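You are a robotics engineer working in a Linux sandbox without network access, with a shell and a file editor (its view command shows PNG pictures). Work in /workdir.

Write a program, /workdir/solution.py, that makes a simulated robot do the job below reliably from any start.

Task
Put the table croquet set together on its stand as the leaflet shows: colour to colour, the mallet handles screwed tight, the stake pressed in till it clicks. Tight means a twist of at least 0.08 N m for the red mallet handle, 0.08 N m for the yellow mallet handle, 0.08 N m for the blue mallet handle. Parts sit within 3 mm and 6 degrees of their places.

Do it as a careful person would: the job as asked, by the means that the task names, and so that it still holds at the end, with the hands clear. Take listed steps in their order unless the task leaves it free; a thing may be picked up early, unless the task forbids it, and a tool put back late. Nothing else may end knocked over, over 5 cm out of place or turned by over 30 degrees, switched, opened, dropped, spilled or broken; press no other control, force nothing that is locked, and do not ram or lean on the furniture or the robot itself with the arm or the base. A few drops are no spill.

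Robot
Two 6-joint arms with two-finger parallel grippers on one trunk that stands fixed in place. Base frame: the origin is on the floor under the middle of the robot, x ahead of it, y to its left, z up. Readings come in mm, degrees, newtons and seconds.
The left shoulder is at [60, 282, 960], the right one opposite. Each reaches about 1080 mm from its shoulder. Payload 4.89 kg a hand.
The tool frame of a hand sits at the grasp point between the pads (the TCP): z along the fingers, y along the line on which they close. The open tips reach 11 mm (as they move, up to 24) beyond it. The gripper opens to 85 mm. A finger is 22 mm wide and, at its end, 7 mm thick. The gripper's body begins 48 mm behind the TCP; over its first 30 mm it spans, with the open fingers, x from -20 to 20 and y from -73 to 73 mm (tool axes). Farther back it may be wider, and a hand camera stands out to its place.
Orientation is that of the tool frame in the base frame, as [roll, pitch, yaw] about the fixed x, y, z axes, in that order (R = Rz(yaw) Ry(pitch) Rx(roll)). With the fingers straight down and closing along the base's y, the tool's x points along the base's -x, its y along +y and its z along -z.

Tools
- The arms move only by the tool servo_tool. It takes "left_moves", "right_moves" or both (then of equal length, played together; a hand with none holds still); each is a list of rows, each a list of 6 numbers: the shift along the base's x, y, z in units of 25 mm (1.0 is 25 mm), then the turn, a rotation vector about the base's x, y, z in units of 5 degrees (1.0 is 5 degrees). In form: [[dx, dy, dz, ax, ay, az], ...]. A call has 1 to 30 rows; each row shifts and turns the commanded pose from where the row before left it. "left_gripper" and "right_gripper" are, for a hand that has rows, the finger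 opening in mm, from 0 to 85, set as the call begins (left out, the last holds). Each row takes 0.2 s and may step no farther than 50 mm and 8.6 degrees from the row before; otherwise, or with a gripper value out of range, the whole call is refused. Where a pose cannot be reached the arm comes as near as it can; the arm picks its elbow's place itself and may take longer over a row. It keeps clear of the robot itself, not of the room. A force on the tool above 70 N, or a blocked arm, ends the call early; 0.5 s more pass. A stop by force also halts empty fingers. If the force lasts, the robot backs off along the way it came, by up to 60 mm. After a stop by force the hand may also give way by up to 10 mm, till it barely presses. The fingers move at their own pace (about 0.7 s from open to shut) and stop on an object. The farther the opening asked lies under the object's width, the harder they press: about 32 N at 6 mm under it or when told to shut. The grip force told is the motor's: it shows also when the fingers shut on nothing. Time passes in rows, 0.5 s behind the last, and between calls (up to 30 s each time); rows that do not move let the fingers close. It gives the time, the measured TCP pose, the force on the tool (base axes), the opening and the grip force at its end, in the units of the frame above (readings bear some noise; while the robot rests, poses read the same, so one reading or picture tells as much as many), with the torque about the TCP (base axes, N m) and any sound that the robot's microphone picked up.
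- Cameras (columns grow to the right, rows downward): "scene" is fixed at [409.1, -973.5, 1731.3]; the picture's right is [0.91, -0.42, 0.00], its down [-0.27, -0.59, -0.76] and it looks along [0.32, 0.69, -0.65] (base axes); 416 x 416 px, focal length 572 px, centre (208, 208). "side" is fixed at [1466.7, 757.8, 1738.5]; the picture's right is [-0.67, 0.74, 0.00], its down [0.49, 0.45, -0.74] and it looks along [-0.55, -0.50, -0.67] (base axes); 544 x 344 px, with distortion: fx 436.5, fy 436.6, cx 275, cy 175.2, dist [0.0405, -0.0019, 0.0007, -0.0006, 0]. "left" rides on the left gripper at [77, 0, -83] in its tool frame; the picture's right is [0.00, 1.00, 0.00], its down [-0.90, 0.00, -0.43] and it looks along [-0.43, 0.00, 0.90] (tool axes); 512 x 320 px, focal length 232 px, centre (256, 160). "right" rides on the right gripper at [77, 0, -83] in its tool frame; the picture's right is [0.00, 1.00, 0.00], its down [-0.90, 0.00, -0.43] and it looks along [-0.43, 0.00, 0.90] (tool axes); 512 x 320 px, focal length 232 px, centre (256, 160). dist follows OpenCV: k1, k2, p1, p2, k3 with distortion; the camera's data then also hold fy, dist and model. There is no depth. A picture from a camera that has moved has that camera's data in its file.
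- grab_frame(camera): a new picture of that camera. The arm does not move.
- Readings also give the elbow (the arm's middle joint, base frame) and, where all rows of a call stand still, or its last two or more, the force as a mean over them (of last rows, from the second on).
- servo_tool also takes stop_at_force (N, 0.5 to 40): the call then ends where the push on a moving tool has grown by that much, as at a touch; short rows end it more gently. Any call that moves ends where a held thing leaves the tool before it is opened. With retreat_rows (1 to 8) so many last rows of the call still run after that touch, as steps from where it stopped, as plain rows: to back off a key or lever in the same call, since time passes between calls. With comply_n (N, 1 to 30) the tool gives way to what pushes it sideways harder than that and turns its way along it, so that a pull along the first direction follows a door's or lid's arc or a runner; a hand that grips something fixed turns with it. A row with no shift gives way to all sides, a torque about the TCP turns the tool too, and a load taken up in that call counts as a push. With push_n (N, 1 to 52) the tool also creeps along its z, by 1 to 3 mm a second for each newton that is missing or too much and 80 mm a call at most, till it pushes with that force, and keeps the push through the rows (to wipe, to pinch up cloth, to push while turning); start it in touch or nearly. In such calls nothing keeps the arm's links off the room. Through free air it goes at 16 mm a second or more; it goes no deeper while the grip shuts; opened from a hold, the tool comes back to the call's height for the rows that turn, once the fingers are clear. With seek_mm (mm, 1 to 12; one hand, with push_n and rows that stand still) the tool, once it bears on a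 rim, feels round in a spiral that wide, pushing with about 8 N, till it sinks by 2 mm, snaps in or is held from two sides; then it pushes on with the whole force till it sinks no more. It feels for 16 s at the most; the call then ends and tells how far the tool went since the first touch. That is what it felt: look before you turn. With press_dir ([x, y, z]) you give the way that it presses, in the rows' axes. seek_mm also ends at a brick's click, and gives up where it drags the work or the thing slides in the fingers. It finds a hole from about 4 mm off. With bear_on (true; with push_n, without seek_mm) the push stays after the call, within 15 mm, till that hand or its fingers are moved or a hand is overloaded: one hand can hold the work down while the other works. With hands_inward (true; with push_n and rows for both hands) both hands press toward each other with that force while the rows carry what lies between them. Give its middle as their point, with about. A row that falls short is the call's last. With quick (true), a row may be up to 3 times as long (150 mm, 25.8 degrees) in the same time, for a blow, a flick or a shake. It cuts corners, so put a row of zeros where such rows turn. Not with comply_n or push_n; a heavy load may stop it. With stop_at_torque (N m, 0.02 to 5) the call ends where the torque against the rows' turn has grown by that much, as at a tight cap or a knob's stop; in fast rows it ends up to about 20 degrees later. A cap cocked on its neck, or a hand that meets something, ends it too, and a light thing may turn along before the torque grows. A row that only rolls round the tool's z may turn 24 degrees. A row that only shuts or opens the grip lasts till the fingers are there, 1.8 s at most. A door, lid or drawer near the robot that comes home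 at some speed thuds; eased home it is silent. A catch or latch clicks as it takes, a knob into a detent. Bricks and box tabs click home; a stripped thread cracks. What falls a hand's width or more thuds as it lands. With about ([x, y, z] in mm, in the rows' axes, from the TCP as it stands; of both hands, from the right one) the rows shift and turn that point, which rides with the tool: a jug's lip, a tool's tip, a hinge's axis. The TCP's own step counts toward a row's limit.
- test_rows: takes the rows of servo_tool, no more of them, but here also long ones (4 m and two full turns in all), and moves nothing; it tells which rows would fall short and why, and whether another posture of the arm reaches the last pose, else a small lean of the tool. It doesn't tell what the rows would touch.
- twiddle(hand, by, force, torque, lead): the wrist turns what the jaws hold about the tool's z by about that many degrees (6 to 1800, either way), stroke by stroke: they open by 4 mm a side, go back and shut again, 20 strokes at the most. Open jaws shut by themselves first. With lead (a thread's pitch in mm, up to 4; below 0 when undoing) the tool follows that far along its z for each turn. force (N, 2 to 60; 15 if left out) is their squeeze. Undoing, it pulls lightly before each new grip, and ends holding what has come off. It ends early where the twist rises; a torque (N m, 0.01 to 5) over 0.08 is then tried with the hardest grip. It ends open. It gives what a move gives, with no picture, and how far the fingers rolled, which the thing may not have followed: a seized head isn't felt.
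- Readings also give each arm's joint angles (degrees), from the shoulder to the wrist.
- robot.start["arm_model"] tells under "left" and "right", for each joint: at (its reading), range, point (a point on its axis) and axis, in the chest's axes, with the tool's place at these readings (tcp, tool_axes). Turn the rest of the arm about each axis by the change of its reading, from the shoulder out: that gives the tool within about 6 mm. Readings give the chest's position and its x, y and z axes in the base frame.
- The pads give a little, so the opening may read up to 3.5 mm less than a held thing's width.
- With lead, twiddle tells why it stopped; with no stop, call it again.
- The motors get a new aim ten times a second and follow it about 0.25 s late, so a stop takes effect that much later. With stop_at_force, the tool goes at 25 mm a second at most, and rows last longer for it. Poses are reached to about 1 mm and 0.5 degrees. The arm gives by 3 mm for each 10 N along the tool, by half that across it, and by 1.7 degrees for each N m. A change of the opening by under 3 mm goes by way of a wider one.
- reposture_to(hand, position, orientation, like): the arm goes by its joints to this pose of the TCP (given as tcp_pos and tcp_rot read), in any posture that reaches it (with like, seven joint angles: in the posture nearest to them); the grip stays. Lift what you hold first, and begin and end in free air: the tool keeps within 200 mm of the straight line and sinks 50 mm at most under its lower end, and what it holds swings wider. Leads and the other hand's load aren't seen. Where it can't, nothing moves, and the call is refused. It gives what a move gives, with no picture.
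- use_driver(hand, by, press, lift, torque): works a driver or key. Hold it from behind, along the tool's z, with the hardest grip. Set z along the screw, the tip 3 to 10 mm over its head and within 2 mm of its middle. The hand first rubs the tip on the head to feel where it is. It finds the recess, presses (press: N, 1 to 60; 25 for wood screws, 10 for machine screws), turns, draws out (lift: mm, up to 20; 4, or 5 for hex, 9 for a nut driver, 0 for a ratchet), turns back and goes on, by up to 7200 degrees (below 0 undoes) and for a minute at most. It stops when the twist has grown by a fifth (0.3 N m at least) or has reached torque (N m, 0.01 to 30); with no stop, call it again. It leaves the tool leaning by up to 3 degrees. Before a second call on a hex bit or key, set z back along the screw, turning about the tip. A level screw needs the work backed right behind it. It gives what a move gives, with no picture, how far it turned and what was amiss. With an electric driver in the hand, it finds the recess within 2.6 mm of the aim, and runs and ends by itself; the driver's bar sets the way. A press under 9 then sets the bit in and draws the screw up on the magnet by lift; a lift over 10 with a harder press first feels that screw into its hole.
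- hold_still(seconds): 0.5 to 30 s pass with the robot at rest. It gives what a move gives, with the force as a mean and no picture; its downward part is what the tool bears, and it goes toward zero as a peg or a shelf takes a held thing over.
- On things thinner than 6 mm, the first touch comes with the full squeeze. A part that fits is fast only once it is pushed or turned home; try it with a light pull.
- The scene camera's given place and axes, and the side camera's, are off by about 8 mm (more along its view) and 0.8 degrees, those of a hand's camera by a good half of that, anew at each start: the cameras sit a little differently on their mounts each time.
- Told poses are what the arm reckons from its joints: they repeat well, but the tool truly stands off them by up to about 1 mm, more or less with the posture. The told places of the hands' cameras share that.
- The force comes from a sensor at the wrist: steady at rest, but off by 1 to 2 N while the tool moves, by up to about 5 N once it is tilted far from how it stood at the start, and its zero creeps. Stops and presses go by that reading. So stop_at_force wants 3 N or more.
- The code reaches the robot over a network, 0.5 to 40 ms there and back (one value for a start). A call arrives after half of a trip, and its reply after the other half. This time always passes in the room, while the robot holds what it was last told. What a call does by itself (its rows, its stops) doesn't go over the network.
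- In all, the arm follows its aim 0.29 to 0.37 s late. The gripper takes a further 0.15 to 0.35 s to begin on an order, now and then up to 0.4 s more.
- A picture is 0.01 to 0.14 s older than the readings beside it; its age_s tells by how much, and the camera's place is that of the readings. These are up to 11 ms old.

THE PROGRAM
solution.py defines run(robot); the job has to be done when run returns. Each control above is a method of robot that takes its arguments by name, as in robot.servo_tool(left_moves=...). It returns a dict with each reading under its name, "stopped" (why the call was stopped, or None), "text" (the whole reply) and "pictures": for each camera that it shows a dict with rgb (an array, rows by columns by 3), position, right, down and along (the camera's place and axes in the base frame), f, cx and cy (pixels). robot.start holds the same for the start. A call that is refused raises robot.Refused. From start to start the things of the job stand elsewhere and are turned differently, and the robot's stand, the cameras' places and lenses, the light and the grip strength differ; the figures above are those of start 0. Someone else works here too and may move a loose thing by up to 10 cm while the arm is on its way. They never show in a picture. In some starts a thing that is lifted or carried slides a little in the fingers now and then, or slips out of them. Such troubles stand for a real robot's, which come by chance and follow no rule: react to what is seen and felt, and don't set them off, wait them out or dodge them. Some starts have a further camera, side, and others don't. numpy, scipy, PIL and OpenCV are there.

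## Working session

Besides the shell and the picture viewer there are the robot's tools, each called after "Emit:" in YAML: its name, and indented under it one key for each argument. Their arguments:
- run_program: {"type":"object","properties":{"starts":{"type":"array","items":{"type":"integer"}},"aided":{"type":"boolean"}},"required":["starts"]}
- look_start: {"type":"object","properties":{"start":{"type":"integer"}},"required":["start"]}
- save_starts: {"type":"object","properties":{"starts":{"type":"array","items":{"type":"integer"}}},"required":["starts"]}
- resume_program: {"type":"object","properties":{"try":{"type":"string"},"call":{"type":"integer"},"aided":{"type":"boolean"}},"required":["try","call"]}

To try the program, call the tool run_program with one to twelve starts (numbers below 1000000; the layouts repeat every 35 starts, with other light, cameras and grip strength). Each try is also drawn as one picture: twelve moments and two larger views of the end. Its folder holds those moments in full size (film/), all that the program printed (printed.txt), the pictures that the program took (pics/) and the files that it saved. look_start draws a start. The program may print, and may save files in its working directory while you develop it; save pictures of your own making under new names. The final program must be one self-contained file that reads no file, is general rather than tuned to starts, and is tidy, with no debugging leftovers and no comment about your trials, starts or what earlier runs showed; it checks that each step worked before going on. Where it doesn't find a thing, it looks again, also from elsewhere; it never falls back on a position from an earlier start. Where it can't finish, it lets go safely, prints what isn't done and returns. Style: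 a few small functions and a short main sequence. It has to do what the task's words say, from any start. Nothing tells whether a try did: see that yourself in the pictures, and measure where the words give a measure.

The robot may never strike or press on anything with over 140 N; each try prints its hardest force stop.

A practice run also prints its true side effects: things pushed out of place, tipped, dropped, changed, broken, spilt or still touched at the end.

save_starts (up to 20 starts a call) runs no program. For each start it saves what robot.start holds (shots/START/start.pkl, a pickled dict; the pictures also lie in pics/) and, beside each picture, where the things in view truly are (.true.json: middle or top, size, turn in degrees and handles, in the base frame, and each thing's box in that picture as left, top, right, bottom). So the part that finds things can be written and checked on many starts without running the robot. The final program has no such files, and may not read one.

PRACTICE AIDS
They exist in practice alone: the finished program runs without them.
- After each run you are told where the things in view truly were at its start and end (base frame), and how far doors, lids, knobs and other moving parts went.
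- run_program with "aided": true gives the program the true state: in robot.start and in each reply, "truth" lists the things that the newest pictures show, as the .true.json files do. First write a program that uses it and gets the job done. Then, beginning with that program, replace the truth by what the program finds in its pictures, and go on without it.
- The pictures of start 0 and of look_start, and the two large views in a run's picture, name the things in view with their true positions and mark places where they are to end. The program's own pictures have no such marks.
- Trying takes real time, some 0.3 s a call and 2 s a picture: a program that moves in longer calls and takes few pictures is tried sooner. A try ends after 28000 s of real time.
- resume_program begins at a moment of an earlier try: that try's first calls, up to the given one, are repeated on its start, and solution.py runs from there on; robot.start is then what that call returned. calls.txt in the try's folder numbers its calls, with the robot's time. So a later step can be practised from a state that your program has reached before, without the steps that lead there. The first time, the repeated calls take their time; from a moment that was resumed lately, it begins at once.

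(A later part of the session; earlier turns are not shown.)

```bash
cd /workdir/dev; wc -l src/*.py; cat src/a_geometry.py src/b_vision.py
```

```text
  218 src/a_geometry.py
  271 src/b_vision.py
  315 src/c_motion.py
  202 src/d_find.py
  446 src/e_job.py
 1452 total
"""Put the table croquet set together on its stand, in the order of the leaflet.

Lengths are in mm and angles in degrees. A pose is a 4 x 4 matrix in the base frame.
Things are found by fitting the outlines of their shapes to the hand cameras' pictures.
"""
import copy
import itertools
import re
from dataclasses import dataclass

import cv2
import numpy as np
from numpy.linalg import inv, norm
from scipy.spatial.transform import Rotation

TABLE = 740.0
WORK_AREA = np.array([[570, -680], [1090, 680]])
COLOURS = ("red", "yellow", "blue")


class Trouble(Exception):
    """A step did not work out."""


# ------------------------------------------------------------------ geometry

def shift(x=0.0, y=0.0, z=0.0):
    pose = np.eye(4)
    pose[:3, 3] = x, y, z
    return pose


def turn(x=0.0, y=0.0, z=0.0):
    pose = np.eye(4)
    pose[:3, :3] = cv2.Rodrigues(np.radians([x, y, z], dtype=float))[0]
    return pose


def carried(pose, points):
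    """Points of a body's own frame, with the body at a pose (or at each of many)."""
    return points @ pose[..., :3, :3].swapaxes(-1, -2) + pose[..., None, :3, 3]


def step(start, end):
    """The shift and the rotation vector from one pose to another."""
    rotation = Rotation.from_matrix(end[:3, :3] @ start[:3, :3].T)
    return end[:3, 3] - start[:3, 3], rotation.as_rotvec(degrees=True)


def angle(a, b):
    """The angle between unit vectors."""
    return np.degrees(np.arccos(np.clip((a * b).sum(-1), -1, 1)))


def spins(count):
    return np.array([turn(z=360 * i / count) for i in range(count)])


def lathe(*profile):
    """Points on a body that is round about z, from pairs of radius and height."""
    return np.vstack([carried(spins(32), np.array([[r, 0, z]]))[:, 0] for r, z in profile])


def slab(a, b, corner, *heights):
    """Points on a rectangle with round corners and half sides a and b, at some heights."""
    arc = np.radians([0, 30, 60, 90])
    return np.array([[i * (a - corner + corner * np.cos(t)), j * (b - corner + corner * np.sin(t)), z]
                     for i in (-1, 1) for j in (-1, 1) for t in arc for z in heights])


def beads(blocks):
    """Spheres (x, y, z, radius) that fill blocks given as middle and half sides."""
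    spheres = []
    for block in blocks:
        radius = min(block[3:])
        lines = [c + np.linspace(radius - h, h - radius, 1 + int(np.ceil(2 * (h - radius) / max(radius, 6))))
                 for c, h in zip(block[:3], block[3:])]
        spheres += [(*point, radius) for point in itertools.product(*lines)]
    return np.array(spheres)


UP = np.array([0, 0, 1.0])
DOWN = turn(y=180)


# ------------------------------------------------------------------ the parts

@dataclass(eq=False)
class Part:
    name: str
    kind: str
    pieces: list        # convex shapes as (points, paint); a later one covers an earlier one
    probes: list        # (point, paint) for the coarse search, which starts from the first
    blocks: list        # middle and half sides, for keeping clear
    rests: list         # ways it may lie: (attitude, height of the first probe over the table, yaws to try)
    twins: np.ndarray   # turns that leave it the same
    grips: list         # holds with which it can be put in place: (tool pose in its frame, width, cost)
    seat: np.ndarray = None     # its place in the stand's frame
    catches: list = ()          # holds for taking it up when it has fallen over, to hand it on
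    touches: list = ()          # holds for the work on it once it is in its seat
    girth: float = 0.0          # how far from the z axis its probes show
    pose: np.ndarray = None     # where it was last seen
    mounted: bool = False       # it is on the stand
    clicked: bool = False
    done: bool = False
    failures: int = 0

    def centre(self, pose=None):
        return carried(self.pose if pose is None else pose, np.array([self.blocks[0][:3]], float))[..., 0, :]

    def anchor(self, pose):
        return carried(pose, np.array([self.probes[0][0]], float))[..., 0, :]

    def points(self, pose):
        return carried(pose, np.vstack([points for points, _ in self.pieces]))


def upright(pose):
    return pose[..., 2, 2] > 0.75


def grips(point, yaw, width, backs, leans=range(-30, 61, 15), cost=0):
    """Holds on a point of a part, from its top or leaning; a positive lean brings the camera on top."""
    return [(shift(*point) @ turn(z=yaw) @ DOWN @ turn(y=lean) @ shift(z=-back), width, cost + 2 * i + abs(lean) / 15)
            for lean in leans for i, back in enumerate(backs)]


ACROSS = (-105, -90, -75, 75, 90, 105)


def make_stand():
    base = np.vstack([slab(135, 77.5, 2, 1, 18.5), slab(133.5, 76, 1, 20)])
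    pieces, probes = [(base, "wood")], [((0, 34, 27), "yellow")]
    blocks, holds = [(0, 0, 10, 135, 77.5, 10), (0, -58, 28, 131, 5, 8)], []
    for u, colour in zip((-88, 0, 88), COLOURS):
        pieces += [(slab(37.8, 17.8, 0.1, 20, 29.3) + (u, 50, 0), colour),
                   (lathe((12.7, 20), (12.7, 24)) + (u, -6, 0), colour)]
        probes += [((u + i, v, 27), colour) for i, v in ((-25, 34), (25, 34), (-25, 66), (25, 66), (-10, -6), (10, -6))]
        probes += [((u + i, -30, 20), "wood") for i in (-30, 30)]
        blocks += [(u, 50, 24.7, 37.8, 17.8, 4.7)]
        holds += grips((u, 50, 24), 0, 35.6, (21,), cost=abs(u) / 20) + grips((u, 50, 24), 180, 35.6, (21,), cost=abs(u) / 20)
    pieces += [(lathe((2.4, 36)) + (i * u, -58, 0), "hole") for u in (26, 68, 84, 126) for i in (-1, 1)]
    probes += [((u, v, 20), "wood") for u in (-105, -47, 47, 105) for v in (-70, -45)]
    return Part("stand", "stand", pieces, probes, blocks, [(np.eye(4), 27, 90)], spins(1), holds)


def make_head(colour, u):
    body = carried(turn(y=90), np.vstack([slab(12.9, 12.9, 5, -31, 31), slab(11.2, 11.2, 4, -33, 33)]))
    probes = [((x, y, 3), colour) for x, y in ((0, 0), (0, -9), (0, 9), (-16, -7), (-16, 7), (16, -7), (16, 7), (-30, 0), (30, 0))]
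    rests = [(np.eye(4), 19, 24), (turn(y=90), 36, 12)]
    holds = grips((0, 0, 0), 0, 26, (20, 24)) + grips((0, 0, 0), 90, 66, (13, 17, 21), cost=12)
    catches = grips((0, 0, 0), 90, 66, (13, 17), (0, *ACROSS, 150, 180, -150))
    catches += [(turn(x=roll) @ turn(y=90) @ hold, width, cost)
                for roll in range(0, 360, 90) for hold, width, cost in grips((0, 0, 19), 0, 26, (24,), (-20, 0, 20), 8)]
    return Part(f"{colour} mallet head", "head", [(body, colour), (lathe((5.3, 13)), "hole")], probes,
                [(0, 0, 0, 33, 13, 13)], rests, spins(2), holds, shift(u, 50, 33), catches)


def make_ball(colour, u):
    body = lathe(*[(16.1 * np.cos(t), 16.1 * np.sin(t)) for t in np.radians(np.arange(-85, 86, 10))])
    probes = [((0, 0, 0), colour)] + [(point, colour) for point in lathe((11, 0))[::4]]
    twins = np.array([spin @ turn(y=lean) for spin in spins(12) for lean in (0, 15, 30, -15, -30)])
    return Part(f"{colour} ball", "ball", [(body, colour)], probes, [(0, 0, 0, 16, 16, 16)], [(np.eye(4), 20, 1)], twins,
                [(DOWN @ shift(z=-back), 32, back - 13) for back in (13, 18)], shift(u, -6, 38))


def make_handle(colour, u):
    pieces = [(lathe((7.5, 12), (7.5, 15)), "pale"), (lathe((6, 15), (6, 142)), "pale"),
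              (lathe((6.5, 142), (8, 145), (8, 199), (6, 202)), colour)]
    probes = [((0, 0, z), colour) for z in (172, 147, 155, 163, 181, 189, 197)] + [((0, 0, z), "pale") for z in (130, 105, 80)]
    rests = [(np.eye(4), 180, 1), (turn(y=90), 14, 72)]
    catches = [hold for z in (110, 75, 40) for hold in grips((0, 0, z), 0, 12, (12, 18, 21), ACROSS, (110 - z) / 10)]
    return Part(f"{colour} mallet handle", "handle", pieces, probes, [(0, 0, 101, 8, 8, 101)], rests, spins(24),
                grips((0, 0, 178), 0, 16, (10, 18, 22, 26)), shift(u, 50, 43), catches, grips((0, 0, 178), 0, 34, (18,), (0,)), 7)


def make_hoop(number, u):
    leg = lathe((0.5, 0), (1.5, 1), (1.5, 60))
    bar = carried(shift(z=66.5) @ turn(y=90), lathe((1.5, -14), (1.5, 14)))
    pieces = [(leg + (21, 0, 0), "wire"), (leg - (21, 0, 0), "wire"), (bar, "wire")]
    probes = [((x, 0, 66.5), "white") for x in (0, -15, -8, 8, 15)] + [((x, 0, z), "wire") for x in (-21, 21) for z in (56, 42, 28)]
    rests = [(np.eye(4), 74.5, 48), (turn(x=90), 7, 48)]
    catches = [hold for x in (-21, 21) for z in (22, 38, 8) for yaw in (90, 77, 103)
               for hold in grips((x, 0, z), yaw, 3, (14, 24.5), ACROSS, abs(z - 22) / 4)]
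    catches += grips((21, 0, 22), 0, 3, (14,), (-90,)) + grips((21, 0, 22), 180, 3, (14,), (90,))
    leans = range(-30, 46, 15)      # only in the hoop's plane: pads that lie askew to the wire twist it in its holes
    return Part(f"hoop {number}", "hoop", pieces, probes, [(0, 0, 34, 22.5, 1.5, 34)], rests, spins(2),
                grips((0, 0, 66.5), 0, 3, (10, 17), leans), shift(u, -58, 20), catches, grips((0, 0, 66.5), 0, 24, (17.5,)))


def make_stake():
    bands = ((15, 62, "pale"), (62, 71, "blue band"), (75, 84, "yellow"), (88, 97, "red band"))
    pieces = [(lathe((7, low), (7, high)), paint) for low, high, paint in bands] + [(lathe((7, 97), (7, 99), (3, 108)), "pale")]
    probes = [((0, 0, z), paint) for z, paint in ((92.5, "red band"), (79.5, "yellow"), (66.5, "blue band"), (45, "pale"), (102, "pale"))]
    rests = [(np.eye(4), 101.5, 1), (turn(y=90), 13, 36)]
    catches = [hold for z in (45, 20) for hold in grips((0, 0, z), 0, 14, (12, 19, 22), ACROSS, (45 - z) / 10)]
    return Part("stake", "stake", pieces, probes, [(0, 0, 54, 7, 7, 54)], rests, spins(24),
                grips((0, 0, 86), 0, 14, (12, 19, 23, 27)), shift(0, -58, 22), catches, grips((0, 0, 108), 0, 0, (24,)), 7)


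def make_parts():
    """The parts, in the order of the leaflet's steps."""
    parts = [make(colour, u) for make in (make_head, make_ball, make_handle) for colour, u in zip(COLOURS, (-88, 0, 88))]
    return parts + [make_hoop(i + 1, u) for i, u in enumerate((-105, -47, 47, 105))] + [make_stake()]


def finger_blocks(opening):
    """Both fingers in the tool frame; their tips swing forward as they close."""
    tip = 24.3 - 57 * (1 - np.sqrt(1 - (opening / 114 - 0.105) ** 2))
    inner = opening / 2
    return [block for s in (-1, 1) for block in (
        (0, s * (inner + 3.6), tip - 19, 11, 3.6, 19),
        (0, s * (inner + 7), tip - 29, 11, 7, 14),
        (0, s * (inner + 14), tip - 57, 14, 14, 14))]


HAND_BLOCKS = [(0, 0, -70, 22, 62, 22), (0, 0, -150, 42, 42, 70), (52, 0, -108, 30, 14, 14), (82, 0, -93, 27, 27, 27)]


# ------------------------------------------------------------------ seeing

def ramp(value, width):
    return np.clip(0.5 + value / width, 0, 1).astype(np.float32)


def peaks(image, width):
    """How far an image rises in spots and lines that are narrower than a width."""
    return cv2.morphologyEx(image, cv2.MORPH_TOPHAT, np.ones((width, width), np.uint8))


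def sample(image, pixels):
    flat = pixels.reshape(-1, 2).astype(np.float32)
    rows = np.vstack([flat, np.zeros((-len(flat) % 512, 2), np.float32)]).reshape(-1, 512, 2)
    values = cv2.remap(image, rows, None, cv2.INTER_LINEAR, borderMode=cv2.BORDER_REPLICATE)
    return values.reshape(-1, *image.shape[2:])[:len(flat)].reshape(pixels.shape[:-1] + image.shape[2:])


def table_grid(pitch):
    """Points on the table top, as rows along x and columns along y."""
    x, y = np.meshgrid(*[np.arange(low, high, pitch) for low, high in WORK_AREA.T], indexing="ij")
    return np.stack([x, y, np.full(x.shape, TABLE)], -1)


class View:
    """A picture of a hand camera, with a map for each paint."""

    def __init__(self, picture, tool, opening, mount, tint=None):
        self.rgb = cv2.GaussianBlur(picture["rgb"].astype(np.float32), (0, 0), 0.6)
        self.focal, self.centre = picture["f"], np.array([picture["cx"], picture["cy"]]) - 0.5
        told = shift(*picture["position"])
        told[:3, :3] = Rotation.from_matrix(np.array([picture["right"], picture["down"], picture["along"]]).T).as_matrix()
        self.camera, self.tool = told @ mount, tool
        self.open = np.zeros(self.rgb.shape[:2], np.float32)
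        self.open[3:-3, 3:-3] = 1
        for block in finger_blocks(opening) + [(0, 0, -60, 20, 70, 12)]:
            self.hide(carried(tool, slab(*block[3:5], 0.1, -block[5], block[5]) + block[:3]))
        light = np.log(self.rgb + 4)
        hue = light[..., :2] - light[..., 1:]
        self.tint = self.table_tint(hue) if tint is None else tint
        a, b = np.moveaxis(np.float32(hue - self.tint), -1, 0)
        wire = int(np.clip(700 / max(self.camera[2, 3] - 830, 1), 2, 6))
        ridge = peaks(light[..., 2], 11)
        ridge -= 0.03 * cv2.medianBlur(np.uint8(100 * ridge.clip(0, 2)), 21)  # a speckled floor has no wires
        white = ramp(ridge - 0.08, 0.2) * ramp(0.25 - abs(b - 0.05), 0.15) * ramp(0.2 - abs(a), 0.15)
        shaded = ramp(peaks(-a, 11) - 0.1, 0.1) * ramp(0.3 - abs(b - 0.15), 0.15) * ramp(0.2 - abs(a - 0.05), 0.15)
        patches = cv2.dilate(cv2.blur(white, (4 * wire + 3,) * 2), np.ones((4 * wire + 3,) * 2, np.uint8))
        red, blue = a - 0.5 * b, -b - 0.5 * a
        self.paint = {
            "red": ramp(red - 0.5, 0.3),
            "yellow": ramp(b - 0.7 * a - 0.5, 0.3) * ramp(0.5 - a, 0.2),
            "blue": ramp(blue - 0.25, 0.3),
            "red band": np.maximum(ramp(red - 0.5, 0.3), ramp(peaks(red, 7) - 0.17, 0.15)),
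            "blue band": np.maximum(ramp(blue - 0.25, 0.3), ramp(peaks(blue, 7) - 0.25, 0.2)),
            "wood": ramp(a - 0.07, 0.15),
            "table": ramp(0.06 - a, 0.1) * ramp(b - 0.05, 0.1) * ramp(light[..., 1] - 3.9, 0.3),
            "pale": ramp(b - 0.27 - 0.3 * a, 0.15) * ramp(0.85 - b, 0.2) * ramp(a - 0.08, 0.1),
            "white": white * ramp(0.55 - patches, 0.1),
            "wire": np.maximum(white, shaded),
            "hole": ramp(peaks(-np.log(self.rgb.max(2) + 4), 29) - 0.3, 0.3)}
        self.blot = {name: cv2.dilate(paint, np.ones((3, 3), np.uint8)) for name, paint in self.paint.items()}

    def table_tint(self, hue):
        """The camera's colour cast, from the green table top."""
        pixels = self.project(table_grid(10).reshape(-1, 3))
        hues = sample(hue, pixels[sample(self.open, pixels) > 0.9])
        green = hues[abs(hues[:, 0] - np.percentile(hues[:, 0], 25)) < 0.05]
        return np.median(green, 0) - (-0.05, 0.18)

    def project(self, points, camera=None):
        camera = self.camera if camera is None else camera
        local = (points - camera[:3, 3]) @ camera[:3, :3]
        return self.centre + self.focal * local[..., :2] / np.maximum(local[..., 2:], 5)

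    def hide(self, points):
        """Leave out the part of the picture that a convex shape covers."""
        corners = cv2.convexHull(np.int32(self.project(points).round()))
        cv2.fillConvexPoly(self.open, corners, 0)
        cv2.polylines(self.open, [corners], True, 0, 2)

    def without(self, parts):
        """This picture with some parts left out."""
        view = copy.copy(self)
        view.open = self.open.copy()
        for part in parts:
            for points, _ in part.pieces:
                view.hide(carried(part.pose, points))
        return view

    def spots(self, paint, height):
        """Points at a height over the work area that show a paint, about 3 mm apart."""
        rows, columns = np.nonzero(self.paint[paint] * self.open > 0.55)
        rays = np.c_[(np.c_[columns, rows] - self.centre) / self.focal, np.ones(len(rows))] @ self.camera[:3, :3].T
        rays = rays[rays[:, 2] < -0.4]
        points = self.camera[:3, 3] + rays * (height - self.camera[2, 3]) / rays[:, 2:]
        points = points[((points[:, :2] > WORK_AREA[0]) & (points[:, :2] < WORK_AREA[1])).all(1)]
        return points[np.unique((points[:, :2] / 3).round() @ (1000, 1), return_index=True)[1]]

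    def outward(self, part, poses):
        """For poses of a round part, the way from its axis to the side that the camera sees."""
        way, axis = self.camera[:3, 3] - part.anchor(poses), poses[:, :3, 2]
        way -= axis * (way * axis).sum(1, keepdims=True)
        return part.girth * way / (norm(way, axis=1, keepdims=True) + 1e-6)

    def edges(self, part, pose, camera, reach):
        """Points of a part's visible outlines with their normals, and how far out the picture has an edge (or nan)."""
        found = [np.zeros((0, 7))]
        covered = np.zeros(self.open.shape, np.float32)
        for points, paint in part.pieces[::-1]:
            if paint == "hole" and pose[:3, 2] @ (camera[:3, 3] - pose[:3, 3]) < 40:
                continue
            points, normals = outline(points, self.project(carried(pose, points), camera))
            pixels = self.project(carried(pose, points), camera)
            seen = sample(self.open, pixels + 2 * normals) * sample(self.open, pixels) - sample(covered, pixels + normals) > 0.9
            cv2.fillConvexPoly(covered, np.int32(16 * pixels), 1, shift=4)
            if seen.any():
                offset = self.nearest_edge(pixels[seen], normals[seen], paint, reach)
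                found.append(np.c_[points[seen], normals[seen], (pixels * normals).sum(1)[seen] + offset, offset])
        return np.vstack(found)

    def nearest_edge(self, pixels, normals, paint, reach):
        """How far along each normal a paint ends in an edge of the picture (or nan)."""
        offsets = np.arange(-reach - 2, reach + 2.1, 0.5)
        across = pixels[:, None] + offsets[:, None] * normals[:, None]
        inside, colour = sample(self.paint[paint], across), sample(self.rgb, across)
        slope = norm(colour[:, 5:-3] - colour[:, 3:-5], axis=2)
        gate = np.maximum(inside[:, :-8], inside[:, 2:-6]) * (1 - 0.7 * inside[:, 8:])
        peak = (slope >= np.roll(slope, 1, 1)) & (slope > np.roll(slope, -1, 1)) & (slope > 5) & (gate > 0.25)
        peak[:, [0, -1]] = False
        merit = peak * gate * np.sqrt(slope) * np.exp(-0.5 * (offsets[4:-4] / reach) ** 2)
        best, each = merit.argmax(1).clip(1, slope.shape[1] - 2), np.arange(len(pixels))
        before, at, after = (slope[each, best + i] for i in (-1, 0, 1))
        offset = offsets[4:-4][best] + 0.25 * (after - before) / np.maximum(2 * at - before - after, 1e-3)
        return np.where(merit.max(1) > 0, offset, np.nan)


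def outline(points, pixels):
    """Evenly spread points on the outline of a convex shape, with its outward normals in the picture."""
    corners = cv2.convexHull(pixels.astype(np.float32), returnPoints=False).ravel()
    following = np.roll(corners, -1)
    sides = pixels[following] - pixels[corners]
    lengths = norm(sides, axis=1) + 1e-9
    starts = np.r_[0, np.cumsum(lengths)]
    along = np.linspace(0, starts[-1], int(np.clip(starts[-1] / 2.5, 8, 200)), endpoint=False)
    k = np.searchsorted(starts, along, "right") - 1
    share = ((along - starts[k]) / lengths[k])[:, None]
    return points[corners[k]] * (1 - share) + points[following[k]] * share, sides[k, ::-1] * (1, -1) / lengths[k, None]


def fit(views, part, pose, pivot, spread, reaches=(9, 5, 2, 2), seen=None):
    """Move a part about a pivot till its outlines lie on the pictures' edges.

    spread holds the likely shifts and turns in the pivot's axes; six more free the camera's mount too.
    seen holds a first pose for each picture, where these differ. Gives the pose and the change of the mount."""
    spread = np.r_[spread, np.zeros(12 - len(spread))]
    free, local = np.eye(12)[spread > 0] * spread, inv(pivot) @ pose

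    def unpack(x):
        x = x @ free
        return pivot @ shift(*x[:3]) @ turn(*x[3:6]) @ local, shift(*x[6:9]) @ turn(*x[9:])

    def misses(x):
        pose, mount = unpack(x)
        return np.concatenate([(view.project(carried(pose, e[:, :3]), view.camera @ mount) * e[:, 3:5]).sum(1) - e[:, 5]
                               for view, e in zip(views, edges)])

    x, unit = np.zeros(len(free)), np.eye(len(free))
    for reach in reaches:
        pose, mount = unpack(x)
        edges = [view.edges(part, start, view.camera @ mount, reach) for view, start in zip(views, seen or [pose] * len(views))]
        edges, seen = [e[np.isfinite(e[:, 6])] for e in edges], None
        for _ in range(3):
            miss = misses(x)
            slopes = np.stack([(misses(x + 1e-3 * one) - miss) / 1e-3 for one in unit], 1)
            weighted = 0.4 * slopes.T / (1 + (miss / (0.25 * reach)) ** 2)
            x = x - np.linalg.solve(weighted @ slopes + unit, weighted @ miss + x)
    return unpack(x)


def painted(views, part, poses):
    """For each pose, the share of a part's probes that show their paint; near pictures count more."""
    total, count = np.zeros(len(poses)), np.zeros(len(poses))
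    for view in views:
        points = carried(poses, np.array([point for point, _ in part.probes], float)) + view.outward(part, poses)[:, None]
        weight = np.minimum(1, 480 / norm(points[:, 0] - view.camera[:3, 3], axis=1)) ** 4
        for pixels, (_, paint) in zip(view.project(points).swapaxes(0, 1), part.probes):
            seen = weight * sample(view.open, pixels)
            total += seen * sample(view.blot[paint], pixels)
            count += seen
    return total / np.maximum(count, min(0.4 * len(part.probes), 5))


def match(views, part, pose):
    """How well a part at a pose agrees with the pictures, from 0 to 1."""
    offsets = np.concatenate([view.edges(part, pose, view.camera, 2)[:, 6] for view in views])
    return np.nansum(np.exp(-0.5 * offsets ** 2)) / max(len(offsets), 12) * painted(views, part, pose[None])[0]


def likeliest(views, part, poses, margin=0.07):
    """The pose that matches best and its score. The first stands unless another is clearly better."""
    scores = np.array([match(views, part, pose) for pose in poses])
    best = scores.argmax() if scores.max() > scores[0] + margin else 0
    return poses[best], scores[best]


def refine(views, part, pose):
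    """The pose of a free part and its score, from a rough pose. It most likely lies or stands level."""
    pivot = shift(*part.anchor(pose))
    if part.kind in ("stand", "ball"):
        return likeliest(views, part, [fit(views, part, pose, pivot, (8, 8, 0, 0, 0, 4) if part.kind == "stand" else (8, 8, 3, 0, 0, 0))[0]])
    axis = pose[:3, abs(pose[2, :3]).argmax()]
    tilt = np.cross(axis * np.sign(axis[2]), UP)
    level = pivot @ turn(*tilt / (norm(tilt) + 1e-9) * np.degrees(np.arcsin(norm(tilt)))) @ inv(pivot) @ pose
    if part.kind != "head" and pose[2, 2] > 0.9:
        tries = [(level, 0.4)] + [(pose, 6)] * (part.kind != "hoop")
        return likeliest(views, part, [fit(views, part, start, pivot, (6, 6, 0, sway, sway, 8))[0] for start, sway in tries], 0.15)
    tries = [(pose, 0.3), (pose, 8)] + [(level, 0.3)] * int(norm(tilt) > 0.02)
    poses = [fit(views, part, start, pivot, (6, 6, 3, sway, sway, 8))[0] for start, sway in tries]
    return likeliest(views, part, [pose for pose in poses if part.points(pose)[:, 2].min() > TABLE - 6] or poses)


def shows_hole(view, pose):
    """Whether a mallet head has its hole on the face that a pose has it on."""
    return sample(view.paint["hole"], view.project(carried(pose, lathe((3, 13))))).mean() > 0.4


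def leg_tip(view, pose):
    """How far the nearer tip of a hoop, seen edge on, lies from where a pose has it: across the wire, then along it."""
    def wire(x, y):
        points = np.stack(np.broadcast_arrays(x * np.sign((inv(pose) @ view.camera)[0, 3]), y, 0), -1)
        return sample(view.paint["wire"], view.project(carried(pose, points)))

    offsets, stretch = np.arange(-9, 9.1, 0.25)[:, None], np.arange(0.5, 4, 0.5)
    centred = sum(weight * wire(10 + 2 * stretch, offsets / 2 + y) for y, weight in ((-2.4, -1), (-1.2, 1), (1.2, 1), (2.4, -1)))
    across = offsets[centred.mean(1).argmax(), 0] / 2 if centred.mean(1).max() > 0.6 else 0
    ending = (wire(23.5 + offsets - stretch, across) - wire(23.5 + offsets + stretch, across)).mean(1)
    along = offsets[ending.argmax(), 0] if ending.max() > 0.7 else 0
    return along * np.sign((inv(pose) @ view.camera)[0, 3]), across, 0


def over(stand, points, margin=0):
    return (abs(carried(inv(stand), points)[..., :2]) < np.add((135, 77.5), margin)).all(-1)


def guesses(views, part, stand, doubt, count=6):
    """Rough poses at which a part's probes show their paints, the best and least doubtful first, apart from each other."""
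    anchor, paint = part.probes[0]
    poses = [np.zeros((0, 4, 4))]
    for view, (attitude, height, yaws) in itertools.product(views, part.rests):
        spots = view.spots(paint, TABLE + height)
        if stand is not None:
            raised = view.spots(paint, TABLE + height + 18)
            spots = np.vstack([spots[~over(stand, spots)], raised[over(stand, raised)]])
        if len(spots):
            spots = spots[::1 + len(spots) * yaws // 25000]
            turned = np.tile(spins(yaws) @ attitude @ shift(*-np.array(anchor)), (len(spots), 1, 1))
            turned[:, :3, 3] += np.repeat(spots, yaws, 0)
            turned[:, :3, 3] -= view.outward(part, turned)
            poses.append(turned[np.argsort(-painted([view], part, turned))[:600]])
    poses = np.concatenate(poses)
    if not len(poses):
        return
    share, middles = painted(views, part, poses), part.centre(poses)
    merit = (share > 0.45) * (1 + share - 0.5 * doubt(poses))
    for _ in range(count):
        best = merit.argmax()
        if merit[best] <= 0:
            return
        yield poses[best]
        merit[norm(middles - middles[best], axis=1) < 14] = 0
```

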